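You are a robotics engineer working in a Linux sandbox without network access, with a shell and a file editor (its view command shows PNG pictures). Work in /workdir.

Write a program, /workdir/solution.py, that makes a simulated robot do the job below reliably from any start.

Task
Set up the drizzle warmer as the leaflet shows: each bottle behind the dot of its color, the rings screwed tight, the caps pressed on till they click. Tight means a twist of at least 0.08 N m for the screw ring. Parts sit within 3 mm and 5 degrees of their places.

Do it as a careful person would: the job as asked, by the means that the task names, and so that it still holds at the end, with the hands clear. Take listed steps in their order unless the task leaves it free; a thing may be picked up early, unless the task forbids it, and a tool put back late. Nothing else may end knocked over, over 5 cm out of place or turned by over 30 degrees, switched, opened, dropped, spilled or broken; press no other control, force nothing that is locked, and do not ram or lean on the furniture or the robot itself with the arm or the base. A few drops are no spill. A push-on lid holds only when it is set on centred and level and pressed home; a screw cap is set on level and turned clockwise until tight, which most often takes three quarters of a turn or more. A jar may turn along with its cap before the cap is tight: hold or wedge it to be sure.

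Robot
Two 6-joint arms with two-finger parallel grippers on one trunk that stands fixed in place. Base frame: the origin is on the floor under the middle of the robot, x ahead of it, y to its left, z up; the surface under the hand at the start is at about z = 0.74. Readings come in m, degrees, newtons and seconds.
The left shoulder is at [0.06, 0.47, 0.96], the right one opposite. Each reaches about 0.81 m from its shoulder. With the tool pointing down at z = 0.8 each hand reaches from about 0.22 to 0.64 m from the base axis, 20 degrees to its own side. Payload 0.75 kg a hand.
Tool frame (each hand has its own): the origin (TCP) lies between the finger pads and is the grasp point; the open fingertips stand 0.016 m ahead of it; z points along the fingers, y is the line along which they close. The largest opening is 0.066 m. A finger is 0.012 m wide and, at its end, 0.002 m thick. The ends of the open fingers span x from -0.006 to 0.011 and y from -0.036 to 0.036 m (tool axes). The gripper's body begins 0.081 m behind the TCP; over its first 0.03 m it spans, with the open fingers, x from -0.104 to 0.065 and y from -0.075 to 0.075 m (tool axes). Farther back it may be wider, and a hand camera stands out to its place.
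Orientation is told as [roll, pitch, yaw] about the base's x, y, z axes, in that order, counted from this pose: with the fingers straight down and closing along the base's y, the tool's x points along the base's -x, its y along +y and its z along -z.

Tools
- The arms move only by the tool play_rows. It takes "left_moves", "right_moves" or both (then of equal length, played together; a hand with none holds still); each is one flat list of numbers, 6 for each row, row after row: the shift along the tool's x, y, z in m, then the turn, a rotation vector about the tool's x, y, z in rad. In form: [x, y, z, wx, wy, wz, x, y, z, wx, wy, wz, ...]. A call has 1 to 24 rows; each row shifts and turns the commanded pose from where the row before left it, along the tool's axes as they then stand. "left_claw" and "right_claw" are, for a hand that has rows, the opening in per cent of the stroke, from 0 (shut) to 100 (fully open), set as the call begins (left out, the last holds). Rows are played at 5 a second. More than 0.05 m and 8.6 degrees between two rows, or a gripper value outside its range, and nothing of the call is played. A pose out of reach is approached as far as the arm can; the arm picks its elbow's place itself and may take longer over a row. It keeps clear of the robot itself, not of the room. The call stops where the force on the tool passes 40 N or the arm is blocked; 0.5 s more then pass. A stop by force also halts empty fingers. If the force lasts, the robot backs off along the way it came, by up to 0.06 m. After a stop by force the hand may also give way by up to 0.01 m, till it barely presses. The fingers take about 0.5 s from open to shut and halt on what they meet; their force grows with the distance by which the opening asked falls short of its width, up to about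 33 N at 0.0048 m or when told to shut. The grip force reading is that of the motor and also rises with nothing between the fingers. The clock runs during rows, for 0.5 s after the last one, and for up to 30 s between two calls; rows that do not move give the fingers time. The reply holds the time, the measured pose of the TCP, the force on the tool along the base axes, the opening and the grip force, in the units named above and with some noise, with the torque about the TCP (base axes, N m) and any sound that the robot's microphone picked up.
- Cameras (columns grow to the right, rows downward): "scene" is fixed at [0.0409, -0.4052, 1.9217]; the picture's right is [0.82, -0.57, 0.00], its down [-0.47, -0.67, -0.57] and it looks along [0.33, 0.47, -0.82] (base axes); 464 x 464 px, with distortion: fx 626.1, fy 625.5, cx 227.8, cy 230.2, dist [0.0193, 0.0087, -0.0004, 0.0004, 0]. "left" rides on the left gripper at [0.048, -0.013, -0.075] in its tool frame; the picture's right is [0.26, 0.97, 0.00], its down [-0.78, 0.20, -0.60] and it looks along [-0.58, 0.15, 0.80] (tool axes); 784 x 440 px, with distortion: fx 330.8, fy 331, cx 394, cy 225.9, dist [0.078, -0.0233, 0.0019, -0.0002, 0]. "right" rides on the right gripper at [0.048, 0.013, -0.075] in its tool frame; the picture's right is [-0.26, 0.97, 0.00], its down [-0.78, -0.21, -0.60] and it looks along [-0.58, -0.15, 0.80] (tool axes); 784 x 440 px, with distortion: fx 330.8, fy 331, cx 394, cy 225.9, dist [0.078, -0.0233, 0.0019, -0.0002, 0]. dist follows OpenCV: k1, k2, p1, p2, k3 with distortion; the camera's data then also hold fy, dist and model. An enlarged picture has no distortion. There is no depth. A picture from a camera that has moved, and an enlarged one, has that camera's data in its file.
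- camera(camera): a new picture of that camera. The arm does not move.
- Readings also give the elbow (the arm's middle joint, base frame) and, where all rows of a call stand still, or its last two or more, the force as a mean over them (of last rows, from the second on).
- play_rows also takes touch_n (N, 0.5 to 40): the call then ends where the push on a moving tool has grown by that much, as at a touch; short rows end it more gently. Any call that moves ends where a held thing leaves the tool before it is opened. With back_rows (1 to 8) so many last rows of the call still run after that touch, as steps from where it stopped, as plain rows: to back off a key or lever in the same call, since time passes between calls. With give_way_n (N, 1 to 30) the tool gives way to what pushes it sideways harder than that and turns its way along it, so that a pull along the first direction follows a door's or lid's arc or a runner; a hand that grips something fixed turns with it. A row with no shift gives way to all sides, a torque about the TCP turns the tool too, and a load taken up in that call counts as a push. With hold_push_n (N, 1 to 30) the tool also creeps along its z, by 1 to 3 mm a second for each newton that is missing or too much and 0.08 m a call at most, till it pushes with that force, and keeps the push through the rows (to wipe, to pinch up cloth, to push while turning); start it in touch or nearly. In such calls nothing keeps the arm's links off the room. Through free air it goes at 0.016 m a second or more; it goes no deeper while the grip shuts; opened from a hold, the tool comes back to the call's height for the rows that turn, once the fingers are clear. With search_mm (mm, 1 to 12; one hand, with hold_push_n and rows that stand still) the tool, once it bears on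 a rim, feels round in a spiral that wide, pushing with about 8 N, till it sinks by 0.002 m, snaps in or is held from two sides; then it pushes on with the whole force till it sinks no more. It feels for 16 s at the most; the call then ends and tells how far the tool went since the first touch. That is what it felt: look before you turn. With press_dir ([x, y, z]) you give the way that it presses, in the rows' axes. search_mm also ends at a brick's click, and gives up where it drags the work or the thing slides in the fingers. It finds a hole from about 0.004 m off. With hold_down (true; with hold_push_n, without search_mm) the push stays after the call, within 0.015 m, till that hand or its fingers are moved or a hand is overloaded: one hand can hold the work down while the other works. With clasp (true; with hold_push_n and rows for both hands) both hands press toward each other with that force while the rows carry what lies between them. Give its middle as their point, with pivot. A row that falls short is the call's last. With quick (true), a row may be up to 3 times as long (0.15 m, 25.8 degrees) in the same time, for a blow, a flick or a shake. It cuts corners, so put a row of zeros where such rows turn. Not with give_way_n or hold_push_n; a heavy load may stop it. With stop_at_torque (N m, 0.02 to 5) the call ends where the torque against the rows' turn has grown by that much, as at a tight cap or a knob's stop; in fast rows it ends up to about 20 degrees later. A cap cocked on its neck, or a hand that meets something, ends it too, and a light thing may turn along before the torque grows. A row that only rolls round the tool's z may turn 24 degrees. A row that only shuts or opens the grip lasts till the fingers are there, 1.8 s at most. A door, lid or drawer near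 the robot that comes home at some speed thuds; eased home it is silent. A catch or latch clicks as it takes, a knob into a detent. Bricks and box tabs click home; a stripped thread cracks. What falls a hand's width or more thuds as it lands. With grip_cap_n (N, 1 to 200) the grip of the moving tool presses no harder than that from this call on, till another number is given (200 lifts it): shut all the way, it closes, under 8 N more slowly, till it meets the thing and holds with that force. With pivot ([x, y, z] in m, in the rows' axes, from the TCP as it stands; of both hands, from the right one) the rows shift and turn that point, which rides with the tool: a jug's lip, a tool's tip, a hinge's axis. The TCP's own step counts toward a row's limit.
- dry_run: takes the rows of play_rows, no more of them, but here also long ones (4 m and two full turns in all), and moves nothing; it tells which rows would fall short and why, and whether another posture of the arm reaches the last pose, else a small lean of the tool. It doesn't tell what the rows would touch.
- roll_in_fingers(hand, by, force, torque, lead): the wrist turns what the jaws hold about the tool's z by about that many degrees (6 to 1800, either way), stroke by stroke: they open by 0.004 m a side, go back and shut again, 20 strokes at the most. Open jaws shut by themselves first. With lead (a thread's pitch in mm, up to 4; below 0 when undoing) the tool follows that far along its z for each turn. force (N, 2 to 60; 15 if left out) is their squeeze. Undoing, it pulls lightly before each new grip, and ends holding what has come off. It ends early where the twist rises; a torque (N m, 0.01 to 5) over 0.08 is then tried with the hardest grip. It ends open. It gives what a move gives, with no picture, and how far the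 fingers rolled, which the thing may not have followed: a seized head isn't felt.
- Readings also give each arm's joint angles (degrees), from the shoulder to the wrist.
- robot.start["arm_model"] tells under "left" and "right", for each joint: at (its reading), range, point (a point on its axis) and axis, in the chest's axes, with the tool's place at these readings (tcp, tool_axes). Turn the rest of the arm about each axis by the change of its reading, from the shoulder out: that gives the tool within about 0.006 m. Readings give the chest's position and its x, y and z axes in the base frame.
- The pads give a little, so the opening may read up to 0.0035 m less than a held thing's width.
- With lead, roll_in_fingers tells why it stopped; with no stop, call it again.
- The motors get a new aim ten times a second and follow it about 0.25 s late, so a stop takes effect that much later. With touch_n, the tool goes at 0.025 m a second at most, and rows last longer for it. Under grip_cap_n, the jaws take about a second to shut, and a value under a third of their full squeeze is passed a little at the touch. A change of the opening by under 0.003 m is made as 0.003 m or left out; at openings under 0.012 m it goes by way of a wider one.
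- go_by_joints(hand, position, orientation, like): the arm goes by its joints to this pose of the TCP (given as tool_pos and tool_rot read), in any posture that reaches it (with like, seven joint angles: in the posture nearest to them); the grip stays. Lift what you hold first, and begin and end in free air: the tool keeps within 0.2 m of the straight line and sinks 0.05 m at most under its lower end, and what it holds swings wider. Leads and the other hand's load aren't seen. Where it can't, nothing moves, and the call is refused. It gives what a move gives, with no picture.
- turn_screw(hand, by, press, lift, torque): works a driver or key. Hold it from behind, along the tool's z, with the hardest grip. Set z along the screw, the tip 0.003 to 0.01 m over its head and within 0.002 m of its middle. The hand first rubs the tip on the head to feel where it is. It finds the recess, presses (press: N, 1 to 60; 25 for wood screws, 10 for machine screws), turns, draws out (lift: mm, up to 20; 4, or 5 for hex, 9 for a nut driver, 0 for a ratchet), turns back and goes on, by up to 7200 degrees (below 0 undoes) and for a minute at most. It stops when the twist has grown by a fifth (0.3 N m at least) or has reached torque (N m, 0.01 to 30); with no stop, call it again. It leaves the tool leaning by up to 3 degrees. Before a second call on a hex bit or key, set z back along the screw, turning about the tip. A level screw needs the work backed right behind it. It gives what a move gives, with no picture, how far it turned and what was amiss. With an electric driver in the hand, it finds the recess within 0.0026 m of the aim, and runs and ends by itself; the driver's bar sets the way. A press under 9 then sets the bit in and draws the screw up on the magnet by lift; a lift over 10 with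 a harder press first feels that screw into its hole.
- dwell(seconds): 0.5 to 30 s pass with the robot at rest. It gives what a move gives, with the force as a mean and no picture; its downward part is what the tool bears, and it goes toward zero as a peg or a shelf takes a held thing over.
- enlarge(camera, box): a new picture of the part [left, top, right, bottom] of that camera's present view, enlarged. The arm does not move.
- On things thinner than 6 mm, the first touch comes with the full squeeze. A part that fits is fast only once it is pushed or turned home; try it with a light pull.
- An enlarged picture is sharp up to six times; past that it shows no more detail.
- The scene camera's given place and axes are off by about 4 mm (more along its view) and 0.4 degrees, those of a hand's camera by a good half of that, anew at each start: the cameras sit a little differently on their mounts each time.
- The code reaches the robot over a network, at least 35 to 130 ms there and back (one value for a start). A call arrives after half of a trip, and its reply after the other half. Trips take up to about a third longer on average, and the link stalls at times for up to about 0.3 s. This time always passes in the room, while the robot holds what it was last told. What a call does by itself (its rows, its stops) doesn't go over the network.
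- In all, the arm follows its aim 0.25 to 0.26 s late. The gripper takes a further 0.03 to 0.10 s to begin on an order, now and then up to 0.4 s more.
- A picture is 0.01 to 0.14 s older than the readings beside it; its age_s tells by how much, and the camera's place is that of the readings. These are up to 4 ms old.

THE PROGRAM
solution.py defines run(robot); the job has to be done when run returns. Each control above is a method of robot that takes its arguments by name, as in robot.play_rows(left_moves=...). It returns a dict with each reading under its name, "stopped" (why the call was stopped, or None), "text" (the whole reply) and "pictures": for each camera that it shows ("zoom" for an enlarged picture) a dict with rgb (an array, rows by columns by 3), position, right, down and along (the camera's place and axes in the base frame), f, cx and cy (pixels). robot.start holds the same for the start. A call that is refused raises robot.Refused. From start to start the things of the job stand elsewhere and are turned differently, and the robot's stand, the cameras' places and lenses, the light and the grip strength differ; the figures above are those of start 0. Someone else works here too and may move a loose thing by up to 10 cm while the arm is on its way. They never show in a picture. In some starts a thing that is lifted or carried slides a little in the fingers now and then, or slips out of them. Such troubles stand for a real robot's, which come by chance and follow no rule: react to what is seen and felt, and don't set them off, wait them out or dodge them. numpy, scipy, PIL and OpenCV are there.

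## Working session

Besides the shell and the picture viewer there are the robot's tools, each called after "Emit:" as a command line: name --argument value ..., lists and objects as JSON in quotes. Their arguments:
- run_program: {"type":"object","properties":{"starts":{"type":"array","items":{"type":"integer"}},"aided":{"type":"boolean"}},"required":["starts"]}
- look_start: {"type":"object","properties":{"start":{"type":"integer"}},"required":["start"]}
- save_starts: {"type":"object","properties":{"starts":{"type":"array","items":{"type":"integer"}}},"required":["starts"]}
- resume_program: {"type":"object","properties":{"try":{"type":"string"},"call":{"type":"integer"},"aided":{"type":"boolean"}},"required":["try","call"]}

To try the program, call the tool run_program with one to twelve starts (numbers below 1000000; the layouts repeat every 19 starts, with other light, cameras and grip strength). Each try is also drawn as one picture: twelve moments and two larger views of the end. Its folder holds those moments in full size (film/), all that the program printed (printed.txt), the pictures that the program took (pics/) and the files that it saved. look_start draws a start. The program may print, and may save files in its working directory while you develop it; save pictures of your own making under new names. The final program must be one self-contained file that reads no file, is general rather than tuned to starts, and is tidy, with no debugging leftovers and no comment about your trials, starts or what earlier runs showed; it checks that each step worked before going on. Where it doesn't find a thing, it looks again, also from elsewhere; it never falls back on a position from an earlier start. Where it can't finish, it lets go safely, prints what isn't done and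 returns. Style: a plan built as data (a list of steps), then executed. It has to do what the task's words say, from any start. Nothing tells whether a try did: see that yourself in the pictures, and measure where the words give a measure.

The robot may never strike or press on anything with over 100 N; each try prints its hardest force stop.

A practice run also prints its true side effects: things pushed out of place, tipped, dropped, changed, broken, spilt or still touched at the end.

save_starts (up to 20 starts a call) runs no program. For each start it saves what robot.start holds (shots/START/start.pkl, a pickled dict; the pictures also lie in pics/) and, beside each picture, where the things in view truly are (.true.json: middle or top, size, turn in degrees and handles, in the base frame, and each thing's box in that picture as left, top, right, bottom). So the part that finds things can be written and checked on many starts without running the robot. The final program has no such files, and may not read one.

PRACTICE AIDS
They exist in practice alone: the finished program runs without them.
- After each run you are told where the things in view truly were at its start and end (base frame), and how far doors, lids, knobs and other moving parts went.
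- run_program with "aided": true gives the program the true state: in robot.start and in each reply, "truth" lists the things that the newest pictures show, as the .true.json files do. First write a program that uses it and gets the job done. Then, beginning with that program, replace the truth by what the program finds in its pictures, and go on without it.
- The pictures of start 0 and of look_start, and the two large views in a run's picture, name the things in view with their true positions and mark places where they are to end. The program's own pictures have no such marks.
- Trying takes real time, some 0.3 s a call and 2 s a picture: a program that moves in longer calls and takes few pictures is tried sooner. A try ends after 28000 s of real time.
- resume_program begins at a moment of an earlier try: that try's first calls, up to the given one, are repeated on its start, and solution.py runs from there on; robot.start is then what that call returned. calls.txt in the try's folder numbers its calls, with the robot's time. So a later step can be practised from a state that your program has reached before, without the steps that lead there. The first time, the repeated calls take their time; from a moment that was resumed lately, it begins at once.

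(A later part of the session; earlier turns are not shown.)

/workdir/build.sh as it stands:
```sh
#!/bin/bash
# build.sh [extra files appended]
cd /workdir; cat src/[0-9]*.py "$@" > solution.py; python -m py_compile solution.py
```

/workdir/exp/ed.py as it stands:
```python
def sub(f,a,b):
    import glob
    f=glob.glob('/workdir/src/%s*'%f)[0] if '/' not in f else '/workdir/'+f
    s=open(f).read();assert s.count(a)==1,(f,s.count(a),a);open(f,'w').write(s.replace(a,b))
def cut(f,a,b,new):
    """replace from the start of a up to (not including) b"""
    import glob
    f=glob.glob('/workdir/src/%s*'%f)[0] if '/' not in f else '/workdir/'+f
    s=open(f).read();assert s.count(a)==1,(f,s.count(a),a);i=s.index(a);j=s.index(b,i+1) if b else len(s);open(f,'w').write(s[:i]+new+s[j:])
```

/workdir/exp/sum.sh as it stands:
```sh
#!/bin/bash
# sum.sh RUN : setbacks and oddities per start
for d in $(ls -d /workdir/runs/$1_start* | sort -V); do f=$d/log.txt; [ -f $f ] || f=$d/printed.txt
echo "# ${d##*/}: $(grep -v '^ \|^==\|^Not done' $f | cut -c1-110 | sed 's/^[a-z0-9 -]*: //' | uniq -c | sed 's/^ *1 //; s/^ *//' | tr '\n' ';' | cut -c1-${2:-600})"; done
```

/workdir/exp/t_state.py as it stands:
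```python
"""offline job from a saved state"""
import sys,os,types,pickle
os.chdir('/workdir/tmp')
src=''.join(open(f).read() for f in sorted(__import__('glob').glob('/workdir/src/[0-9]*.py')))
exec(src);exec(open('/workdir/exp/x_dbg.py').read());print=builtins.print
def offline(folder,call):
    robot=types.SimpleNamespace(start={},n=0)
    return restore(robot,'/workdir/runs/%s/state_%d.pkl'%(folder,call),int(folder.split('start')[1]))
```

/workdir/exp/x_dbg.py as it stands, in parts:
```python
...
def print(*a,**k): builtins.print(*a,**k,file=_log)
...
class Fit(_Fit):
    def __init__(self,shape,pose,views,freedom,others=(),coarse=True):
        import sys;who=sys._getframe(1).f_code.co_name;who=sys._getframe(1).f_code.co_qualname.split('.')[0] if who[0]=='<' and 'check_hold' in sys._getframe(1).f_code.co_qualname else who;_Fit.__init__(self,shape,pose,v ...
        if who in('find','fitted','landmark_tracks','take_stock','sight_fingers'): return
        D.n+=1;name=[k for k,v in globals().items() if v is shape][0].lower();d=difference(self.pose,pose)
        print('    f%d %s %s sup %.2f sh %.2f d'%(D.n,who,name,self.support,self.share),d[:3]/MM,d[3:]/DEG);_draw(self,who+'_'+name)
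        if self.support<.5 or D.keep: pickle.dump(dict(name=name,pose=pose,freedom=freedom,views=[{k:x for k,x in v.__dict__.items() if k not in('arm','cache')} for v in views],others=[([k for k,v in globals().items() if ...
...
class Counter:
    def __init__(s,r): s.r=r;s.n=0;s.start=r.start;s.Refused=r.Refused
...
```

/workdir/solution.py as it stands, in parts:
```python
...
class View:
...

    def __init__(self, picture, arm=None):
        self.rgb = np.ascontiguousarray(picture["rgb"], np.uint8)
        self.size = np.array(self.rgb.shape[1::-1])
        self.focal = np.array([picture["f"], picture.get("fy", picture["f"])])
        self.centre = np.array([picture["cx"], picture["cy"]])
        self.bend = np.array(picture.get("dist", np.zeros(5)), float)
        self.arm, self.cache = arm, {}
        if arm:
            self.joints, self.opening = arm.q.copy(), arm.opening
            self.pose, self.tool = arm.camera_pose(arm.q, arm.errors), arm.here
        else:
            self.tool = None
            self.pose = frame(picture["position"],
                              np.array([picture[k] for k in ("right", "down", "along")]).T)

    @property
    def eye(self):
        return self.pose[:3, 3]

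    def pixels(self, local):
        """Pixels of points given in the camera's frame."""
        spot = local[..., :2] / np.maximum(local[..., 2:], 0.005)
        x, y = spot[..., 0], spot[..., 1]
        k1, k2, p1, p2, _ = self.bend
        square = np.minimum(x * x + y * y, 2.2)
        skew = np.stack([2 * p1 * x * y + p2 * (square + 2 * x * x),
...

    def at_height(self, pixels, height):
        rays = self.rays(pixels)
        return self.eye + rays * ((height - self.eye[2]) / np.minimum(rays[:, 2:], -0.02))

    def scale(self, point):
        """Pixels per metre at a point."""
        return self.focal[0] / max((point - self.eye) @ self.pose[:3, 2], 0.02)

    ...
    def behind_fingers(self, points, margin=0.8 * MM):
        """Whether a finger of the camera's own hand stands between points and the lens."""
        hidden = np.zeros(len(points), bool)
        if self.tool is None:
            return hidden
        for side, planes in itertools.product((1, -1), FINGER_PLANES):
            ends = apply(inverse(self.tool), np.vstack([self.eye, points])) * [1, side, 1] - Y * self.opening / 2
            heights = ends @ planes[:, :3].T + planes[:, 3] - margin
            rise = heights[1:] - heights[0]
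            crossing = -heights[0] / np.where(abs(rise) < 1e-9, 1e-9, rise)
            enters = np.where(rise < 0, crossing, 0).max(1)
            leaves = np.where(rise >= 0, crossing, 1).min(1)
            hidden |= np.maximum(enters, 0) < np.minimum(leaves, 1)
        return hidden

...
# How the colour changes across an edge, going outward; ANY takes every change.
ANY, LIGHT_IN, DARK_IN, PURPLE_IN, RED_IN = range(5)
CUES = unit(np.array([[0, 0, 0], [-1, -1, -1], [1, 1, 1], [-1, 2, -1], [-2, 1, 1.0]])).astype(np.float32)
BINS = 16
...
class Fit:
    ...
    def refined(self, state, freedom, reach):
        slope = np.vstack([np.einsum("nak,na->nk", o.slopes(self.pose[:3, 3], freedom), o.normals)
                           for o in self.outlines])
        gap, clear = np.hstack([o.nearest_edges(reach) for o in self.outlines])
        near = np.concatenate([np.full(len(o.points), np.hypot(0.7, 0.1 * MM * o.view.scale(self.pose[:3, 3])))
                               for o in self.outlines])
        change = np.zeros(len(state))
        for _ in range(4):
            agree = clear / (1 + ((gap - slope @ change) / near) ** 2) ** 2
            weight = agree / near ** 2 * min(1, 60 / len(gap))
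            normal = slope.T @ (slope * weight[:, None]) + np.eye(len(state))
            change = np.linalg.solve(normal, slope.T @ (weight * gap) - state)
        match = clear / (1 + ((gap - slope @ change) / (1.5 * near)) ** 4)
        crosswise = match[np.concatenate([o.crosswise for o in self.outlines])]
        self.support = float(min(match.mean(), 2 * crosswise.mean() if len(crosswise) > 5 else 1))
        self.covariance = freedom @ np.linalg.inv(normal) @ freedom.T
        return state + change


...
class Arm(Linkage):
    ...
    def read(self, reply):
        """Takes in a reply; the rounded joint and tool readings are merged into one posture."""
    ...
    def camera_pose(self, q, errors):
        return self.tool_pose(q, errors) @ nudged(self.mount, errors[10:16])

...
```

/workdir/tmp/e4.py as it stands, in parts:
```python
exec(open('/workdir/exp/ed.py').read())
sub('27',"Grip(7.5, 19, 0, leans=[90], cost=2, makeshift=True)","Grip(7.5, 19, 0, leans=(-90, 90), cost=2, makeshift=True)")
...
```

```bash
cd /workdir && python - <<'EOF'
exec(open('exp/ed.py').read())
cut('25','    def at_height(self','    def scale(self','')
sub('25','def __init__(self, picture, arm=None):','def __init__(self, picture, arm):')
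cut('25','        if arm:\n','\n    @property\n    def eye','''        self.joints, self.opening = arm.q.copy(), arm.opening
        self.pose, self.tool = arm.camera_pose(arm.q, arm.errors), arm.here
''')
sub('25','''        if self.tool is None:
            return hidden
''','')
sub('26','ANY, LIGHT_IN, DARK_IN, PURPLE_IN, RED_IN = range(5)','ANY, LIGHT_IN, DARK_IN, PURPLE_IN = range(4)')
sub('26','[-1, 2, -1], [-2, 1, 1.0]]','[-1, 2, -1.0]]')
sub('26','        self.covariance = freedom @ np.linalg.inv(normal) @ freedom.T\n','')
import glob
files=sorted(glob.glob('src/[0-9]*.py'))
for f in files:
    s=open(f).read().rstrip('\n')+'\n'
    open(f,'w').write(s+('\n\n' if f!=files[-1] else ''))
EOF
./build.sh && python - <<'EOF'
import re
s=open('/workdir/solution.py').read()
print(len(re.findall(r'\n\n\n\n',s)),[ (i,len(l)) for i,l in enumerate(s.splitlines()) if len(l)>130])
EOF
python exp/t_l2.py 059_start21 | head -3; rm -rf tmp/src_run065; cp -r src tmp/src_run065; ./build.sh exp/x_dbg.py; df -h /workdir | tail -1; free -m | head -2
```

```text
1 [(1696, 136), (2033, 131)]
059_start21 liner
  6.8 left h33 w52 pitch 7 lean 14 start 0.4 fin 1.2 hold 5.0 pitch 0.1 [ 57.0  45.4] [ 1.0]
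  7.0 left h33 w52 pitch -7 lean -14 start 0.5 fin 1.3 hold 5.0 pitch 0.1 [ 56.5  46.5] [ 1.1]
/dev/vda        252G  8.8G   73G  11% /
               total        used        free      shared  buff/cache   available
Mem:            3984         427        3455          13         359        3557
```

Emit:
run_program --starts '[114,115,116,117,118,120,124,126,127,129,131,132]' --aided false

```text
start 114: the program ran to its end; ended at 1750 s after 1427 calls; force stops 0; side effects: none; picture: runs/065_start114/film.png
truly, at the start (base frame, m): drizzle warmer middle [0.533, 0.28, 0.765], turned -90.0 degrees; warmer liner middle [0.406, 0.298, 0.763], turned 91.0 degrees; warmer cover middle [0.308, 0.291, 0.746], turned -91.0 degrees; pink candy bottle middle [0.397, 0.503, 0.795], turned -53.0 degrees; piping nozzle middle [0.581, -0.103, 0.756], turned -163.0 degrees; white candy bottle middle [0.336, 0.449, 0.795], turned 175.0 degrees; piping nozzle middle [0.366, -0.089, 0.756], turned -1.0 degrees; chocolate bottle middle [0.438, 0.562, 0.795], turned -93.0 degrees; piping nozzle middle [0.634, 0.34, 0.756], turned 118.0 degrees; blue candy bottle middle [0.306, 0.578, 0.795], turned -100.0 degrees; piping nozzle middle [0.311, 0.139, 0.756], turned 145.0 degrees; candy thermometer middle [0.43, 0.65, 0.749], turned 52.0 degrees; screw ring middle [0.393, 0.077, 0.747], turned -114.0 degrees; tip cap middle [0.414, -0.004, 0.749], turned -55.0 degrees; screw ring middle [0.389, 0.142, 0.747], turned -68.0 degrees; tip cap middle [0.295, -0.022, 0.749], turned -92.0 degrees
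truly, at the end (base frame, m): drizzle warmer middle [0.532, 0.281, 0.765], turned -90.0 degrees; warmer liner middle [0.546, 0.28, 0.779], turned 90.0 degrees; warmer cover middle [0.547, 0.28, 0.8], turned -90.0 degrees; pink candy bottle middle [0.547, 0.364, 0.815], turned -90.0 degrees; piping nozzle middle [0.546, 0.196, 0.878], turned -152.0 degrees; white candy bottle middle [0.546, 0.308, 0.815], turned 180.0 degrees; piping nozzle middle [0.546, 0.308, 0.878], turned 43.0 degrees; chocolate bottle middle [0.546, 0.252, 0.815], turned -90.0 degrees; piping nozzle middle [0.547, 0.252, 0.878], turned 61.0 degrees; blue candy bottle middle [0.547, 0.196, 0.815], turned 180.0 degrees; piping nozzle middle [0.546, 0.364, 0.878], turned 179.0 degrees; candy thermometer middle [0.545, 0.147, 0.796], turned 112.0 degrees; screw ring middle [0.546, 0.308, 0.86], turned -117.0 degrees; tip cap middle [0.546, 0.308, 0.896], turned -18.0 degrees; screw ring middle [0.547, 0.364, 0.86], turned -59.0 degrees; tip cap middle [0.546, 0.364, 0.896], turned -37.0 degrees
The warmer is set up.

start 115: the program ran to its end; ended at 1866 s after 1519 calls; force stops 0; side effects: none; picture: runs/065_start115/film.png
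truly, at the start (base frame, m): drizzle warmer middle [0.51, 0.149, 0.765], turned -88.0 degrees; warmer liner middle [0.372, 0.159, 0.763], turned -96.0 degrees; warmer cover middle [0.271, 0.209, 0.746], turned -96.0 degrees; pink candy bottle middle [0.472, 0.351, 0.795], turned -108.0 degrees; piping nozzle middle [0.468, -0.203, 0.756], turned 176.0 degrees; white candy bottle middle [0.34, 0.375, 0.795], turned -75.0 degrees; piping nozzle middle [0.383, -0.192, 0.756], turned 160.0 degrees; chocolate bottle middle [0.422, 0.469, 0.795], turned -71.0 degrees; piping nozzle middle [0.231, -0.075, 0.756], turned -128.0 degrees; blue candy bottle middle [0.246, 0.475, 0.795], turned -81.0 degrees; piping nozzle middle [0.392, -0.02, 0.756], turned -103.0 degrees; candy thermometer middle [0.396, 0.54, 0.749], turned -129.0 degrees; screw ring middle [0.3, -0.038, 0.747], turned -67.0 degrees; tip cap middle [0.35, -0.051, 0.749], turned -113.0 degrees; screw ring middle [0.272, 0.026, 0.747], turned 178.0 degrees; tip cap middle [0.382, -0.086, 0.749], turned -82.0 degrees
truly, at the end (base frame, m): drizzle warmer middle [0.509, 0.15, 0.765], turned -88.0 degrees; warmer liner middle [0.523, 0.15, 0.779], turned -88.0 degrees; warmer cover middle [0.523, 0.151, 0.8], turned -88.0 degrees; piping nozzle middle [0.527, 0.066, 0.878], turned -117.0 degrees; white candy bottle middle [0.522, 0.178, 0.815], turned -88.0 degrees; piping nozzle middle [0.524, 0.124, 0.878], turned -152.0 degrees; chocolate bottle middle [0.523, 0.123, 0.815], turned -88.0 degrees; blue candy bottle middle [0.526, 0.066, 0.815], turned -175.0 degrees; candy thermometer middle [0.528, 0.017, 0.796], turned 122.0 degrees; screw ring middle [0.522, 0.178, 0.86], turned -65.0 degrees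; tip cap middle [0.52, 0.234, 0.896], turned -81.0 degrees; screw ring middle [0.526, 0.066, 0.86], turned -107.0 degrees; tip cap middle [0.527, 0.066, 0.896], turned 5.0 degrees; screw ring middle [0.523, 0.123, 0.86], turned -159.0 degrees; tip cap middle [0.524, 0.124, 0.896], turned -13.0 degrees; medium fountain tier middle [0.295, -0.435, 0.753], turned -90.0 degrees
The warmer is set up.

start 116: the program ran to its end; ended at 307 s after 238 calls; force stops 0; side effects: none; picture: runs/065_start116/film.png
truly, at the start (base frame, m): drizzle warmer middle [0.611, 0.174, 0.765], turned -103.0 degrees; warmer liner middle [0.474, 0.207, 0.763], turned -93.0 degrees; warmer cover middle [0.361, 0.216, 0.746], turned -84.0 degrees; pink candy bottle middle [0.512, 0.404, 0.795], turned -82.0 degrees; piping nozzle middle [0.544, -0.175, 0.756], turned 97.0 degrees; white candy bottle middle [0.416, 0.409, 0.795], turned -77.0 degrees; piping nozzle middle [0.329, -0.038, 0.756], turned 142.0 degrees; chocolate bottle middle [0.457, 0.471, 0.795], turned -85.0 degrees; piping nozzle middle [0.443, 0.052, 0.756], turned -176.0 degrees; blue candy bottle middle [0.337, 0.392, 0.795], turned -88.0 degrees; piping nozzle middle [0.652, -0.077, 0.756], turned -81.0 degrees; candy thermometer middle [0.43, 0.535, 0.749], turned -72.0 degrees; screw ring middle [0.357, 0.022, 0.747], turned -79.0 degrees; tip cap middle [0.486, -0.209, 0.749], turned -74.0 degrees; screw ring middle [0.414, -0.035, 0.747], turned -79.0 degrees; tip cap middle [0.448, -0.17, 0.749], turned -90.0 degrees
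truly, at the end (base frame, m): drizzle warmer middle [0.611, 0.174, 0.765], turned -103.0 degrees; warmer liner middle [0.624, 0.171, 0.779], turned -103.0 degrees; warmer cover middle [0.361, 0.216, 0.746], turned -84.0 degrees; pink candy bottle middle [0.512, 0.404, 0.795], turned -82.0 degrees; piping nozzle middle [0.544, -0.175, 0.756], turned 97.0 degrees; white candy bottle middle [0.416, 0.409, 0.795], turned -77.0 degrees; piping nozzle middle [0.329, -0.038, 0.756], turned 142.0 degrees; chocolate bottle middle [0.457, 0.471, 0.795], turned -85.0 degrees; piping nozzle middle [0.443, 0.052, 0.756], turned -176.0 degrees; blue candy bottle middle [0.337, 0.392, 0.795], turned -88.0 degrees; piping nozzle middle [0.652, -0.077, 0.756], turned -81.0 degrees; screw ring middle [0.357, 0.022, 0.747], turned -79.0 degrees; tip cap middle [0.486, -0.209, 0.749], turned -74.0 degrees; screw ring middle [0.414, -0.035, 0.747], turned -79.0 degrees; tip cap middle [0.448, -0.17, 0.749], turned -90.0 degrees; screw ring middle [0.47, -0.028, 0.747], turned -113.0 degrees
Not done: liner into the well; cover onto the liner; parts behind the bottles to the front; bottle behind dot 1; bottle behind dot 2; bottle behind do

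start 117: the program ran to its end; ended at 2244 s after 1827 calls; force stops 0; side effects: none; picture: runs/065_start117/film.png
truly, at the start (base frame, m): drizzle warmer middle [0.504, 0.161, 0.765], turned -87.0 degrees; warmer liner middle [0.34, 0.18, 0.763], turned -90.0 degrees; warmer cover middle [0.258, 0.206, 0.746], turned -89.0 degrees; pink candy bottle middle [0.363, 0.337, 0.795], turned -97.0 degrees; piping nozzle middle [0.623, -0.107, 0.756], turned -135.0 degrees; white candy bottle middle [0.369, 0.402, 0.795], turned -102.0 degrees; piping nozzle middle [0.556, -0.162, 0.756], turned 92.0 degrees; chocolate bottle middle [0.265, 0.396, 0.795], turned -123.0 degrees; piping nozzle middle [0.263, -0.194, 0.756], turned 126.0 degrees; blue candy bottle middle [0.288, 0.514, 0.795], turned -74.0 degrees; piping nozzle middle [0.308, 0.019, 0.756], turned -26.0 degrees; candy thermometer middle [0.498, 0.51, 0.749], turned 142.0 degrees; screw ring middle [0.266, -0.106, 0.747], turned -88.0 degrees; tip cap middle [0.36, -0.108, 0.749], turned -81.0 degrees; screw ring middle [0.315, -0.045, 0.747], turned -79.0 degrees; tip cap middle [0.461, -0.049, 0.749], turned -82.0 degrees
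truly, at the end (base frame, m): drizzle warmer middle [0.504, 0.161, 0.765], turned -87.0 degrees; warmer liner middle [0.518, 0.162, 0.779], turned -87.0 degrees; warmer cover middle [0.518, 0.162, 0.8], turned 92.0 degrees; pink candy bottle middle [0.514, 0.246, 0.815], turned -87.0 degrees; piping nozzle middle [0.52, 0.078, 0.878], turned -84.0 degrees; white candy bottle middle [0.516, 0.19, 0.815], turned -87.0 degrees; piping nozzle middle [0.519, 0.133, 0.878], turned 144.0 degrees; chocolate bottle middle [0.519, 0.133, 0.815], turned -177.0 degrees; piping nozzle middle [0.517, 0.19, 0.878], turned 94.0 degrees; blue candy bottle middle [0.52, 0.079, 0.815], turned -86.0 degrees; piping nozzle middle [0.514, 0.245, 0.878], turned 11.0 degrees; candy thermometer middle [0.525, 0.026, 0.796], turned -70.0 degrees; screw ring middle [0.519, 0.133, 0.86], turned -31.0 degrees; tip cap middle [0.514, 0.245, 0.896], turned -48.0 degrees; screw ring middle [0.514, 0.246, 0.86], turned -66.0 degrees; tip cap middle [0.52, 0.078, 0.896], turned -44.0 degrees
The warmer is set up.

start 118: the program ran to its end; ended at 1890 s after 1560 calls; force stops 0; side effects: none; picture: runs/065_start118/film.png
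truly, at the start (base frame, m): drizzle warmer middle [0.513, 0.25, 0.765], turned -78.0 degrees; warmer liner middle [0.362, 0.186, 0.763], turned 96.0 degrees; warmer cover middle [0.279, 0.254, 0.746], turned -89.0 degrees; pink candy bottle middle [0.383, 0.442, 0.795], turned -68.0 degrees; piping nozzle middle [0.494, 0.019, 0.756], turned 176.0 degrees; white candy bottle middle [0.32, 0.439, 0.795], turned -69.0 degrees; piping nozzle middle [0.588, -0.019, 0.756], turned 173.0 degrees; chocolate bottle middle [0.46, 0.575, 0.795], turned -88.0 degrees; piping nozzle middle [0.316, 0.037, 0.756], turned -47.0 degrees; blue candy bottle middle [0.407, 0.516, 0.795], turned -87.0 degrees; piping nozzle middle [0.238, 0.038, 0.756], turned 89.0 degrees; candy thermometer middle [0.53, 0.552, 0.749], turned 168.0 degrees; screw ring middle [0.258, -0.054, 0.747], turned -83.0 degrees; tip cap middle [0.297, -0.115, 0.749], turned -54.0 degrees; screw ring middle [0.338, -0.047, 0.747], turned 27.0 degrees; tip cap middle [0.366, 0.038, 0.747], turned 119.0 degrees
truly, at the end (base frame, m): drizzle warmer middle [0.512, 0.251, 0.765], turned -78.0 degrees; warmer liner middle [0.526, 0.253, 0.779], turned 102.0 degrees; warmer cover middle [0.526, 0.253, 0.8], turned -79.0 degrees; pink candy bottle middle [0.51, 0.335, 0.815], turned -77.0 degrees; piping nozzle middle [0.542, 0.171, 0.878], turned -150.0 degrees; white candy bottle middle [0.521, 0.28, 0.815], turned -78.0 degrees; piping nozzle middle [0.532, 0.225, 0.878], turned -168.0 degrees; chocolate bottle middle [0.532, 0.225, 0.815], turned -168.0 degrees; piping nozzle middle [0.509, 0.335, 0.878], turned -1.0 degrees; blue candy bottle middle [0.542, 0.171, 0.815], turned -167.0 degrees; piping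 nozzle middle [0.521, 0.28, 0.878], turned -117.0 degrees; candy thermometer middle [0.554, 0.121, 0.796], turned 15.0 degrees; screw ring middle [0.521, 0.28, 0.86], turned 40.0 degrees; tip cap middle [0.521, 0.28, 0.896], turned -12.0 degrees; screw ring middle [0.51, 0.335, 0.86], turned 43.0 degrees; tip cap middle [0.542, 0.171, 0.896], turned -138.0 degrees
The warmer is set up.

start 120: the program ran to its end; ended at 1766 s after 1452 calls; force stops 0; side effects: none; picture: runs/065_start120/film.png
truly, at the start (base frame, m): drizzle warmer middle [0.521, 0.226, 0.765], turned -93.0 degrees; warmer liner middle [0.415, 0.23, 0.763], turned -90.0 degrees; warmer cover middle [0.319, 0.217, 0.746], turned -92.0 degrees; pink candy bottle middle [0.337, 0.404, 0.795], turned -102.0 degrees; piping nozzle middle [0.449, 0.026, 0.756], turned 151.0 degrees; white candy bottle middle [0.336, 0.463, 0.795], turned 14.0 degrees; piping nozzle middle [0.461, -0.154, 0.756], turned 93.0 degrees; chocolate bottle middle [0.428, 0.475, 0.795], turned -98.0 degrees; piping nozzle middle [0.364, -0.151, 0.756], turned -75.0 degrees; blue candy bottle middle [0.397, 0.595, 0.795], turned -112.0 degrees; piping nozzle middle [0.637, 0.192, 0.756], turned -171.0 degrees; candy thermometer middle [0.555, 0.583, 0.749], turned 98.0 degrees; screw ring middle [0.326, 0.053, 0.747], turned -78.0 degrees; tip cap middle [0.354, -0.08, 0.749], turned -89.0 degrees; screw ring middle [0.388, 0.042, 0.747], turned -95.0 degrees; tip cap middle [0.38, -0.041, 0.749], turned -93.0 degrees
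truly, at the end (base frame, m): drizzle warmer middle [0.52, 0.227, 0.765], turned -93.0 degrees; warmer liner middle [0.533, 0.226, 0.779], turned -93.0 degrees; warmer cover middle [0.533, 0.225, 0.8], turned -93.0 degrees; pink candy bottle middle [0.538, 0.31, 0.815], turned -93.0 degrees; piping nozzle middle [0.535, 0.254, 0.878], turned 178.0 degrees; white candy bottle middle [0.535, 0.254, 0.815], turned -2.0 degrees; piping nozzle middle [0.528, 0.141, 0.878], turned 150.0 degrees; chocolate bottle middle [0.532, 0.198, 0.815], turned -94.0 degrees; piping nozzle middle [0.532, 0.198, 0.878], turned -55.0 degrees; blue candy bottle middle [0.528, 0.141, 0.815], turned 180.0 degrees; piping nozzle middle [0.538, 0.31, 0.878], turned -2.0 degrees; candy thermometer middle [0.528, 0.091, 0.796], turned 95.0 degrees; screw ring middle [0.538, 0.31, 0.86], turned -62.0 degrees; tip cap middle [0.535, 0.254, 0.896], turned -53.0 degrees; screw ring middle [0.535, 0.254, 0.86], turned -92.0 degrees; tip cap middle [0.538, 0.31, 0.896], turned -50.0 degrees
The warmer is set up.

start 124: the program ran to its end; ended at 1822 s after 1490 calls; force stops 0; side effects: none; picture: runs/065_start124/film.png
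truly, at the start (base frame, m): drizzle warmer middle [0.506, 0.204, 0.765], turned -97.0 degrees; warmer liner middle [0.385, 0.156, 0.763], turned -91.0 degrees; warmer cover middle [0.272, 0.163, 0.746], turned -96.0 degrees; pink candy bottle middle [0.394, 0.387, 0.795], turned -83.0 degrees; piping nozzle middle [0.543, 0.015, 0.756], turned -164.0 degrees; white candy bottle middle [0.385, 0.326, 0.795], turned -104.0 degrees; piping nozzle middle [0.464, -0.212, 0.756], turned -166.0 degrees; chocolate bottle middle [0.476, 0.496, 0.795], turned -85.0 degrees; piping nozzle middle [0.331, -0.027, 0.756], turned 95.0 degrees; blue candy bottle middle [0.322, 0.479, 0.795], turned 30.0 degrees; piping nozzle middle [0.395, -0.033, 0.756], turned 66.0 degrees; candy thermometer middle [0.295, 0.345, 0.749], turned 170.0 degrees; screw ring middle [0.261, -0.107, 0.747], turned -89.0 degrees; tip cap middle [0.397, -0.222, 0.749], turned -99.0 degrees; screw ring middle [0.337, -0.095, 0.747], turned -96.0 degrees; tip cap middle [0.414, -0.106, 0.749], turned -102.0 degrees
truly, at the end (base frame, m): drizzle warmer middle [0.506, 0.204, 0.765], turned -97.0 degrees; warmer liner middle [0.519, 0.202, 0.779], turned -97.0 degrees; warmer cover middle [0.519, 0.203, 0.8], turned -97.0 degrees; pink candy bottle middle [0.529, 0.285, 0.815], turned -96.0 degrees; piping nozzle middle [0.516, 0.174, 0.878], turned -105.0 degrees; white candy bottle middle [0.522, 0.23, 0.815], turned -97.0 degrees; piping nozzle middle [0.508, 0.119, 0.878], turned -171.0 degrees; chocolate bottle middle [0.515, 0.174, 0.815], turned -97.0 degrees; piping nozzle middle [0.529, 0.285, 0.878], turned 135.0 degrees; blue candy bottle middle [0.508, 0.119, 0.815], turned -6.0 degrees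; piping nozzle middle [0.522, 0.23, 0.878], turned 88.0 degrees; candy thermometer middle [0.503, 0.07, 0.796], turned 97.0 degrees; screw ring middle [0.515, 0.174, 0.86], turned -99.0 degrees; tip cap middle [0.529, 0.285, 0.896], turned -68.0 degrees; screw ring middle [0.529, 0.285, 0.86], turned -83.0 degrees; tip cap middle [0.516, 0.174, 0.896], turned -86.0 degrees
The warmer is set up.

start 126: the program ran to its end; ended at 2058 s after 1688 calls; force stops 0; side effects: none; picture: runs/065_start126/film.png
truly, at the start (base frame, m): drizzle warmer middle [0.506, 0.176, 0.765], turned -85.0 degrees; warmer liner middle [0.384, 0.228, 0.763], turned -88.0 degrees; warmer cover middle [0.274, 0.233, 0.746], turned -101.0 degrees; pink candy bottle middle [0.405, 0.393, 0.795], turned -97.0 degrees; piping nozzle middle [0.273, -0.017, 0.756], turned 143.0 degrees; white candy bottle middle [0.331, 0.41, 0.795], turned -64.0 degrees; piping nozzle middle [0.331, -0.187, 0.756], turned 177.0 degrees; chocolate bottle middle [0.45, 0.503, 0.795], turned -112.0 degrees; piping nozzle middle [0.386, -0.177, 0.756], turned -88.0 degrees; blue candy bottle middle [0.389, 0.484, 0.795], turned 82.0 degrees; piping nozzle middle [0.512, -0.032, 0.756], turned 88.0 degrees; candy thermometer middle [0.564, 0.515, 0.749], turned 83.0 degrees; screw ring middle [0.269, -0.106, 0.747], turned -97.0 degrees; tip cap middle [0.315, -0.125, 0.749], turned -59.0 degrees; screw ring middle [0.395, 0.017, 0.747], turned -61.0 degrees; tip cap middle [0.357, -0.092, 0.747], turned 63.0 degrees
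truly, at the end (base frame, m): drizzle warmer middle [0.506, 0.177, 0.765], turned -85.0 degrees; warmer liner middle [0.519, 0.178, 0.779], turned -85.0 degrees; warmer cover middle [0.519, 0.177, 0.8], turned -85.0 degrees; pink candy bottle middle [0.513, 0.261, 0.815], turned -85.0 degrees; piping nozzle middle [0.513, 0.261, 0.878], turned 148.0 degrees; white candy bottle middle [0.517, 0.205, 0.815], turned -85.0 degrees; piping nozzle middle [0.517, 0.205, 0.878], turned 160.0 degrees; chocolate bottle middle [0.522, 0.15, 0.815], turned -175.0 degrees; piping nozzle middle [0.522, 0.15, 0.878], turned -46.0 degrees; blue candy bottle middle [0.525, 0.094, 0.815], turned 4.0 degrees; piping nozzle middle [0.525, 0.094, 0.878], turned 95.0 degrees; candy thermometer middle [0.532, 0.044, 0.796], turned 125.0 degrees; screw ring middle [0.522, 0.15, 0.86], turned -108.0 degrees; tip cap middle [0.513, 0.261, 0.896], turned -14.0 degrees; screw ring middle [0.513, 0.261, 0.86], turned -59.0 degrees; tip cap middle [0.517, 0.205, 0.896], turned -92.0 degrees
The warmer is set up.

start 127: the program ran to its end; ended at 2185 s after 1749 calls; force stops 0; side effects: none; picture: runs/065_start127/film.png
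truly, at the start (base frame, m): drizzle warmer middle [0.569, 0.2, 0.765], turned -92.0 degrees; warmer liner middle [0.465, 0.18, 0.763], turned -90.0 degrees; warmer cover middle [0.384, 0.17, 0.746], turned -92.0 degrees; pink candy bottle middle [0.462, 0.403, 0.795], turned 103.0 degrees; piping nozzle middle [0.391, -0.042, 0.756], turned 44.0 degrees; white candy bottle middle [0.415, 0.343, 0.795], turned -92.0 degrees; piping nozzle middle [0.469, -0.205, 0.756], turned 65.0 degrees; chocolate bottle middle [0.578, 0.501, 0.795], turned -114.0 degrees; piping nozzle middle [0.372, -0.213, 0.756], turned -7.0 degrees; blue candy bottle middle [0.349, 0.392, 0.795], turned -53.0 degrees; piping nozzle middle [0.686, 0.148, 0.756], turned -72.0 degrees; candy thermometer middle [0.676, 0.449, 0.749], turned 91.0 degrees; screw ring middle [0.508, 0.011, 0.747], turned -79.0 degrees; tip cap middle [0.468, -0.112, 0.749], turned -125.0 degrees; screw ring middle [0.411, -0.1, 0.747], turned -85.0 degrees; tip cap middle [0.449, -0.145, 0.749], turned -97.0 degrees
truly, at the end (base frame, m): drizzle warmer middle [0.568, 0.201, 0.765], turned -92.0 degrees; warmer liner middle [0.582, 0.2, 0.779], turned -92.0 degrees; warmer cover middle [0.582, 0.2, 0.8], turned 87.0 degrees; pink candy bottle middle [0.585, 0.284, 0.815], turned 88.0 degrees; piping nozzle middle [0.584, 0.227, 0.878], turned 48.0 degrees; white candy bottle middle [0.583, 0.227, 0.815], turned -91.0 degrees; piping nozzle middle [0.581, 0.171, 0.878], turned 115.0 degrees; chocolate bottle middle [0.581, 0.171, 0.815], turned 177.0 degrees; piping nozzle middle [0.578, 0.117, 0.878], turned -3.0 degrees; blue candy bottle middle [0.578, 0.117, 0.815], turned -91.0 degrees; piping nozzle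 middle [0.586, 0.283, 0.878], turned -31.0 degrees; candy thermometer middle [0.577, 0.065, 0.796], turned 47.0 degrees; screw ring middle [0.581, 0.171, 0.86], turned 171.0 degrees; tip cap middle [0.584, 0.227, 0.896], turned -75.0 degrees; screw ring middle [0.585, 0.284, 0.86], turned -52.0 degrees; tip cap middle [0.586, 0.283, 0.896], turned -40.0 degrees
The warmer is set up.

start 129: the program ran to its end; ended at 3132 s after 2504 calls; force stops 0; side effects: none; picture: runs/065_start129/film.png
truly, at the start (base frame, m): drizzle warmer middle [0.62, 0.199, 0.765], turned -80.0 degrees; warmer liner middle [0.477, 0.127, 0.763], turned -80.0 degrees; warmer cover middle [0.386, 0.117, 0.746], turned -90.0 degrees; pink candy bottle middle [0.494, 0.369, 0.795], turned -79.0 degrees; piping nozzle middle [0.572, -0.194, 0.756], turned 138.0 degrees; white candy bottle middle [0.342, 0.339, 0.795], turned -23.0 degrees; piping nozzle middle [0.586, -0.04, 0.756], turned -52.0 degrees; chocolate bottle middle [0.494, 0.519, 0.795], turned -119.0 degrees; piping nozzle middle [0.394, -0.032, 0.756], turned 96.0 degrees; blue candy bottle middle [0.36, 0.478, 0.795], turned -52.0 degrees; piping nozzle middle [0.363, -0.21, 0.756], turned 8.0 degrees; candy thermometer middle [0.688, 0.469, 0.749], turned 65.0 degrees; screw ring middle [0.371, -0.1, 0.747], turned -68.0 degrees; tip cap middle [0.456, -0.112, 0.749], turned -89.0 degrees; screw ring middle [0.455, -0.059, 0.747], turned -97.0 degrees; tip cap middle [0.498, -0.208, 0.749], turned -101.0 degrees
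truly, at the end (base frame, m): drizzle warmer middle [0.619, 0.199, 0.765], turned -81.0 degrees; warmer liner middle [0.632, 0.202, 0.779], turned -81.0 degrees; warmer cover middle [0.633, 0.202, 0.8], turned -81.0 degrees; pink candy bottle middle [0.619, 0.285, 0.815], turned -81.0 degrees; piping nozzle middle [0.637, 0.174, 0.878], turned -171.0 degrees; white candy bottle middle [0.628, 0.229, 0.815], turned 9.0 degrees; piping nozzle middle [0.647, 0.119, 0.878], turned -50.0 degrees; chocolate bottle middle [0.637, 0.174, 0.815], turned -171.0 degrees; piping nozzle middle [0.618, 0.285, 0.878], turned 134.0 degrees; blue candy bottle middle [0.647, 0.119, 0.815], turned -170.0 degrees; piping nozzle middle [0.628, 0.229, 0.878], turned 33.0 degrees; candy thermometer middle [0.655, 0.067, 0.796], turned 78.0 degrees; screw ring middle [0.619, 0.285, 0.86], turned -43.0 degrees; tip cap middle [0.628, 0.229, 0.896], turned -35.0 degrees; screw ring middle [0.628, 0.229, 0.86], turned -113.0 degrees; tip cap middle [0.618, 0.285, 0.896], turned -33.0 degrees
The warmer is set up.

start 131: the program ran to its end; ended at 1857 s after 1513 calls; force stops 0; side effects: none; picture: runs/065_start131/film.png
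truly, at the start (base frame, m): drizzle warmer middle [0.483, 0.211, 0.765], turned -90.0 degrees; warmer liner middle [0.358, 0.179, 0.763], turned -90.0 degrees; warmer cover middle [0.26, 0.203, 0.746], turned 93.0 degrees; pink candy bottle middle [0.384, 0.387, 0.795], turned 141.0 degrees; piping nozzle middle [0.268, 0.041, 0.756], turned -5.0 degrees; white candy bottle middle [0.272, 0.393, 0.795], turned -75.0 degrees; piping nozzle middle [0.344, -0.034, 0.756], turned 88.0 degrees; chocolate bottle middle [0.427, 0.489, 0.795], turned -88.0 degrees; piping nozzle middle [0.45, -0.006, 0.756], turned -141.0 degrees; blue candy bottle middle [0.257, 0.482, 0.795], turned -93.0 degrees; piping nozzle middle [0.296, -0.031, 0.756], turned 3.0 degrees; candy thermometer middle [0.473, 0.562, 0.749], turned -60.0 degrees; screw ring middle [0.258, -0.086, 0.747], turned -123.0 degrees; tip cap middle [0.244, -0.155, 0.747], turned -177.0 degrees; screw ring middle [0.352, -0.104, 0.747], turned -80.0 degrees; tip cap middle [0.317, -0.158, 0.747], turned 175.0 degrees
truly, at the end (base frame, m): drizzle warmer middle [0.483, 0.211, 0.765], turned -91.0 degrees; warmer liner middle [0.496, 0.211, 0.779], turned -91.0 degrees; warmer cover middle [0.496, 0.21, 0.8], turned 89.0 degrees; pink candy bottle middle [0.498, 0.294, 0.815], turned 89.0 degrees; piping nozzle middle [0.498, 0.294, 0.878], turned 0.0 degrees; white candy bottle middle [0.497, 0.238, 0.815], turned -90.0 degrees; piping nozzle middle [0.496, 0.182, 0.878], turned 122.0 degrees; chocolate bottle middle [0.496, 0.182, 0.815], turned -91.0 degrees; piping nozzle middle [0.494, 0.127, 0.878], turned -119.0 degrees; blue candy bottle middle [0.494, 0.126, 0.815], turned -90.0 degrees; piping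 nozzle middle [0.497, 0.238, 0.878], turned 56.0 degrees; candy thermometer middle [0.496, 0.075, 0.796], turned 134.0 degrees; screw ring middle [0.498, 0.294, 0.86], turned 161.0 degrees; tip cap middle [0.494, 0.127, 0.896], turned -37.0 degrees; screw ring middle [0.497, 0.238, 0.86], turned -94.0 degrees; tip cap middle [0.496, 0.182, 0.896], turned -29.0 degrees
The warmer is set up.

start 132: the program ran to its end; ended at 1683 s after 1456 calls; force stops 0; side effects: none; picture: runs/065_start132/film.png
truly, at the start (base frame, m): drizzle warmer middle [0.524, 0.22, 0.765], turned -94.0 degrees; warmer liner middle [0.403, 0.234, 0.763], turned -92.0 degrees; warmer cover middle [0.308, 0.229, 0.746], turned -88.0 degrees; pink candy bottle middle [0.447, 0.409, 0.795], turned 87.0 degrees; piping nozzle middle [0.372, 0.023, 0.756], turned -7.0 degrees; white candy bottle middle [0.377, 0.419, 0.795], turned -94.0 degrees; piping nozzle middle [0.589, -0.051, 0.756], turned -97.0 degrees; chocolate bottle middle [0.437, 0.485, 0.795], turned -98.0 degrees; piping nozzle middle [0.341, -0.153, 0.756], turned -136.0 degrees; blue candy bottle middle [0.39, 0.567, 0.795], turned -112.0 degrees; piping nozzle middle [0.43, 0.017, 0.756], turned -31.0 degrees; candy thermometer middle [0.299, 0.434, 0.749], turned -168.0 degrees; screw ring middle [0.318, 0.001, 0.747], turned -91.0 degrees; tip cap middle [0.324, -0.067, 0.749], turned -118.0 degrees; screw ring middle [0.416, -0.041, 0.747], turned -82.0 degrees; tip cap middle [0.514, -0.132, 0.749], turned -88.0 degrees
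truly, at the end (base frame, m): drizzle warmer middle [0.524, 0.22, 0.765], turned -94.0 degrees; warmer liner middle [0.538, 0.218, 0.779], turned -94.0 degrees; warmer cover middle [0.538, 0.218, 0.8], turned -94.0 degrees; pink candy bottle middle [0.544, 0.302, 0.815], turned 86.0 degrees; piping nozzle middle [0.544, 0.301, 0.878], turned 25.0 degrees; white candy bottle middle [0.539, 0.246, 0.815], turned -92.0 degrees; piping nozzle middle [0.531, 0.136, 0.878], turned -74.0 degrees; chocolate bottle middle [0.536, 0.19, 0.815], turned -94.0 degrees; piping nozzle middle [0.536, 0.19, 0.878], turned -64.0 degrees; blue candy bottle middle [0.531, 0.135, 0.815], turned 176.0 degrees; piping nozzle middle [0.539, 0.246, 0.878], turned -1.0 degrees; candy thermometer middle [0.528, 0.084, 0.796], turned 70.0 degrees; screw ring middle [0.544, 0.302, 0.86], turned -75.0 degrees; tip cap middle [0.544, 0.301, 0.896], turned -86.0 degrees; screw ring middle [0.539, 0.246, 0.86], turned -63.0 degrees; tip cap middle [0.536, 0.19, 0.896], turned -33.0 degrees
The warmer is set up.
```

```bash
cd /workdir; bash exp/sum.sh 065; sed -n 1,120p runs/065_start116/log.txt | cut -c1-180
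```

```text
# 065_start114: The warmer is set up.;calls 1427 clock 1750.0 real 2461;
# 065_start115: The warmer is set up.;calls 1519 clock 1866.0 real 2656;
# 065_start116: the liner does not sit as it should;5 no way is open to bring a liner to its place;calls 238 clock 306.9 real 568;
# 065_start117: the cap is not where it was;the fingers did not close on the thermometer;2 no way is open to bring a thermometer to its place;The warmer is set up.;calls 1827 clock 2244.4 real 2813;
# 065_start118: the fingers did not close on the nozzle;the thermometer is not where it was;The warmer is set up.;calls 1560 clock 1889.9 real 2586;
# 065_start120: The warmer is set up.;calls 1452 clock 1766.2 real 2257;
# 065_start124: the nozzle is not where it was;The warmer is set up.;calls 1490 clock 1822.0 real 2519;
# 065_start126: the cap is not where it was;The warmer is set up.;calls 1688 clock 2058.3 real 2436;
# 065_start127: The warmer is set up.;calls 1749 clock 2184.5 real 2793;
# 065_start129: The warmer is set up.;calls 2504 clock 3132.3 real 4352;
# 065_start131: The warmer is set up.;calls 1513 clock 1856.8 real 2678;
# 065_start132: The warmer is set up.;calls 1456 clock 1682.5 real 2127;
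== 0 look over the table call 0 t 0 cpu 1 mem 110
  stock war92 cov75 lin88 sta93 bot72 bot66 bot64 bot62 rin86 rin85 rin84 rin76 cap81 cap79 cap78 cap76 the74 noz75 noz73 noz71 noz47 wall 0.656
    find cap [(0.78, 90)]
  inspect cap [513.1 -91.3 746.9] True [513.4 -91.3 746.9] lean 90
    find nozzle [(0.61, 0)]
  inspect nozzle [648.9 -68.9 756.5] True [648.4 -75.3 756.8] lean 0
== 1 parts behind the warmer to the front call 101 t 130 cpu 54 mem 295
== 2 liner into the well call 101 t 130 cpu 55 mem 267
  take liner left [ 469.0  209.2  762.6] lean 0 pitch 7 * cost 6.8 -> seat call 101
    f1 take liner sup 0.81 sh 0.63 d [ 0.3  0.5 -0.0] [ 0.0  0.0 -0.1]
    took 50.6 off [ 0.2  0.0 -0.3]
    f2 check_hold liner sup 0.79 sh 0.66 d [-0.4  0.4  0.0] [ 0.0 -1.3 -0.3]
    f3 check_hold liner sup 0.92 sh 0.66 d [-0.2  0.9 -0.8] [ 0.3 -0.9 -0.5]
    f4 check_hold liner sup 0.95 sh 0.66 d [-0.9  0.7 -1.2] [ 0.7  0.4 -0.8]
    f5 check_hold liner sup 0.96 sh 0.66 d [-1.9  0.4 -1.6] [ 1.0  2.0 -1.1]
    f6 check_hold liner sup 0.98 sh 0.67 d [-2.9  0.2 -2.1] [ 1.5  3.6 -1.4]
    f7 check_hold liner sup 0.19 sh 0.66 d [-2.1  1.5 -2.5] [ 2.3  2.6 -0.9]
    f8 check_hold liner sup 0.39 sh 0.66 d [-2.5  1.6 -3.0] [ 2.7  3.4 -1.0]
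    f9 sight warmer sup 0.93 sh 0.34 d [-0.1  0.0  0.1] [ 0.0  0.0 -0.0]
    tip_in [ -1.3   0.1 -14.0] [-0.0  0.2  0.1] F [-22.2  11.7  -0.2]
    lower miss [ 0.1  0.8  1.9] F [ 20.5 -11.0   6.6]
    f10 check_hold liner sup 0.91 sh 0.66 d [ 0.4 -0.2 -0.3] [-0.3 -0.8  0.1]
    f11 check_hold liner sup 0.97 sh 0.67 d [ 0.2 -0.3 -0.9] [-0.2 -0.3 -0.1]
    f12 check_hold liner sup 0.97 sh 0.67 d [-0.9 -0.4 -1.1] [ 0.2  1.3 -0.4]
    f13 check_hold liner sup 0.97 sh 0.67 d [-2.0 -0.3 -1.4] [ 0.6  3.0 -0.7]
    f14 check_hold liner sup 0.94 sh 0.67 d [-2.5 -0.4 -1.9] [ 0.9  3.8 -1.0]
    f15 leave_in_well liner sup 0.95 sh 0.64 d [-0.1 -0.4  2.2] [ 1.3 -0.4  0.4]
liner into the well: the liner does not sit as it should
== 2 liner into the well call 150 t 185 cpu 57 mem 266
    find liner [(0.29, 0)]
    f16 sightings liner sup 0.83 sh 1.00 d [-0.1  0.4  0.2] [-0.1  0.1  0.2]
    f17 sightings liner sup 0.82 sh 1.00 d [-0.2  0.3 -0.0] [ 0.1  0.3 -0.1]
    f18 sightings liner sup 0.80 sh 1.00 d [ 0.3  1.7 -0.1] [ 0.2  0.2  0.3]
    f19 sightings liner sup 0.80 sh 1.00 d [ 0.0  1.9 -0.1] [ 0.3  0.4  0.1]
    f20 sightings liner sup 0.82 sh 1.00 d [-0.2 -2.3 -0.2] [-0.0 -0.1  0.1]
    f21 sightings liner sup 0.28 sh 1.00 d [-0.5 -0.2 -0.1] [ 0.1  0.5  0.3]
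    f22 sightings liner sup 0.30 sh 1.00 d [-0.2  0.7 -0.1] [ 0.2  0.4  0.0]
    f23 sightings liner sup 0.74 sh 1.00 d [ 0.4  0.7 -0.4] [ 0.2  0.2  0.3]
    f24 sightings liner sup 0.23 sh 1.00 d [-5.7  1.8 -0.6] [ 1.8  7.3  0.0]
  inspect liner [ 619.0  171.9  781.2] True [ 617.9  174.3  779.4] lean 0
liner into the well: no way is open to bring a liner to its place
== 2 liner into the well call 168 t 209 cpu 62 mem 328
    find liner [(0.24, 0)]
    f25 sightings liner sup 0.80 sh 1.00 d [-0.2 -0.7 -0.5] [ 0.2  0.7  0.2]
    f26 sightings liner sup 0.79 sh 1.00 d [-1.5  0.2  1.1] [ 0.0  0.8  0.2]
    f27 sightings liner sup 0.78 sh 1.00 d [-0.5  1.1 -0.3] [ 0.2  0.9 -0.0]
    f28 sightings liner sup 0.17 sh 1.00 d [-0.7 -0.1 -0.4] [ 0.1  0.9 -0.0]
    f29 sightings liner sup 0.74 sh 1.00 d [-1.2  1.6  1.0] [ 0.2  0.9  0.4]
    f30 sightings liner sup 0.19 sh 1.00 d [-0.0  0.2 -0.6] [ 0.3  0.8  0.3]
    f31 sightings liner sup 0.12 sh 1.00 d [-1.5  0.5  1.1] [ 0.0  1.0  0.2]
    f32 sightings liner sup 0.72 sh 1.00 d [-0.7 -0.0 -0.4] [ 0.2  0.9 -0.0]
    f33 sightings liner sup 0.22 sh 0.99 d [-5.7  1.9 -1.0] [ 1.7  6.8  0.1]
  inspect liner [ 617.9  174.3  779.4] True [ 617.7  174.3  779.3] lean 1
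liner into the well: no way is open to bring a liner to its place
== 2 liner into the well call 185 t 232 cpu 67 mem 334
    find liner [(0.27, 0)]
    f34 sightings liner sup 0.85 sh 1.00 d [-0.2  0.3  0.6] [-0.4 -0.5 -0.6]
    f35 sightings liner sup 0.82 sh 1.00 d [ 0.6  1.6  0.2] [ 0.0 -0.4 -0.0]
    f36 sightings liner sup 0.84 sh 1.00 d [-0.2 -2.4  0.4] [-0.3 -0.6 -0.3]
    f37 sightings liner sup 0.84 sh 1.00 d [-1.0  1.0  1.8] [-0.2 -0.3 -0.0]
    f38 sightings liner sup 0.76 sh 1.00 d [-1.3  1.9  1.2] [ 0.3  0.7  0.4]
    f39 sightings liner sup 0.28 sh 1.00 d [-0.3  0.8  0.5] [-0.1 -0.2 -0.4]
    f40 sightings liner sup 0.77 sh 1.00 d [ 0.3  0.5  0.2] [-0.1 -0.3 -0.3]
    f41 sightings liner sup 0.12 sh 1.00 d [-0.2  0.4  0.6] [-0.2 -0.4 -0.4]
    f42 sightings liner sup 0.23 sh 0.99 d [-5.1  1.5 -1.0] [ 1.7  6.7  0.1]
  inspect liner [ 617.7  174.3  779.3] True [ 618.4  174.3  779.6] lean 1
liner into the well: no way is open to bring a liner to its place
== 2 liner into the well call 202 t 256 cpu 73 mem 357
    find liner [(0.27, 0)]
    f43 sightings liner sup 0.85 sh 1.00 d [ 0.1 -0.3  0.3] [-0.2 -0.3  0.1]
    f44 sightings liner sup 0.85 sh 1.00 d [ 0.0 -0.1  0.3] [-0.1 -0.3 -0.1]
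    f45 sightings liner sup 0.82 sh 1.00 d [ 0.5  1.5  0.1] [ 0.1 -0.2 -0.0]
    f46 sightings liner sup 0.82 sh 1.00 d [ 0.6  1.6  0.2] [ 0.2 -0.3  0.4]
    f47 sightings liner sup 0.25 sh 1.00 d [-0.9  0.3  1.0] [-0.5  0.4 -0.3]
    f48 sightings liner sup 0.39 sh 1.00 d [-0.1 -0.5  0.3] [-0.0 -0.3 -0.0]
    f49 sightings liner sup 0.29 sh 1.00 d [-0.8  0.2  1.1] [-0.5  0.2 -0.3]
    f50 sightings liner sup 0.62 sh 1.00 d [-0.0 -1.5 -0.5] [-0.3  0.5 -0.2]
    f51 sightings liner sup 0.24 sh 1.00 d [-5.6  1.3 -1.0] [ 1.7  6.9  0.1]
  inspect liner [ 618.4  174.3  779.6] True [ 618.0  174.4  779.7] lean 0
liner into the well: no way is open to bring a liner to its place
== 2 liner into the well call 219 t 279 cpu 78 mem 366
    find liner [(0.28, 0)]
    f52 sightings liner sup 0.84 sh 1.00 d [ 0.2  1.1  0.5] [-0.1 -0.4 -0.1]
    f53 sightings liner sup 0.84 sh 1.00 d [ 0.4 -0.6  0.0] [-0.3 -0.5 -0.0]
    f54 sightings liner sup 0.83 sh 1.00 d [-0.6 -2.2  0.6] [-0.1 -0.5 -0.1]
    f55 sightings liner sup 0.81 sh 1.00 d [ 1.0  2.0 -0.2] [ 0.2 -0.3  0.3]
    f56 sightings liner sup 0.83 sh 1.00 d [ 0.6  2.1  0.1] [ 0.2 -0.3  0.2]
    f57 sightings liner sup 0.68 sh 1.00 d [ 0.0  0.3  0.0] [ 0.2  0.2 -0.1]
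    f58 sightings liner sup 0.18 sh 1.00 d [ 0.4 -0.6  0.0] [-0.3 -0.4  0.0]
    f59 sightings liner sup 0.82 sh 1.00 d [-1.0  0.8  1.5] [-0.2 -0.2  0.5]
    f60 sightings liner sup 0.24 sh 1.00 d [-5.9  1.7 -0.8] [ 1.7  7.1  0.1]
  inspect liner [ 618.0  174.4  779.7] True [ 617.9  174.1  779.6] lean 0
liner into the well: no way is open to bring a liner to its place
Not done: liner into the well; cover onto the liner; parts behind the bottles to the front; bottle behind dot 1; bottle behind dot 2; bottle behind dot 3; bottle behind dot 4; nozz
calls 238 clock 306.9 real 568
```

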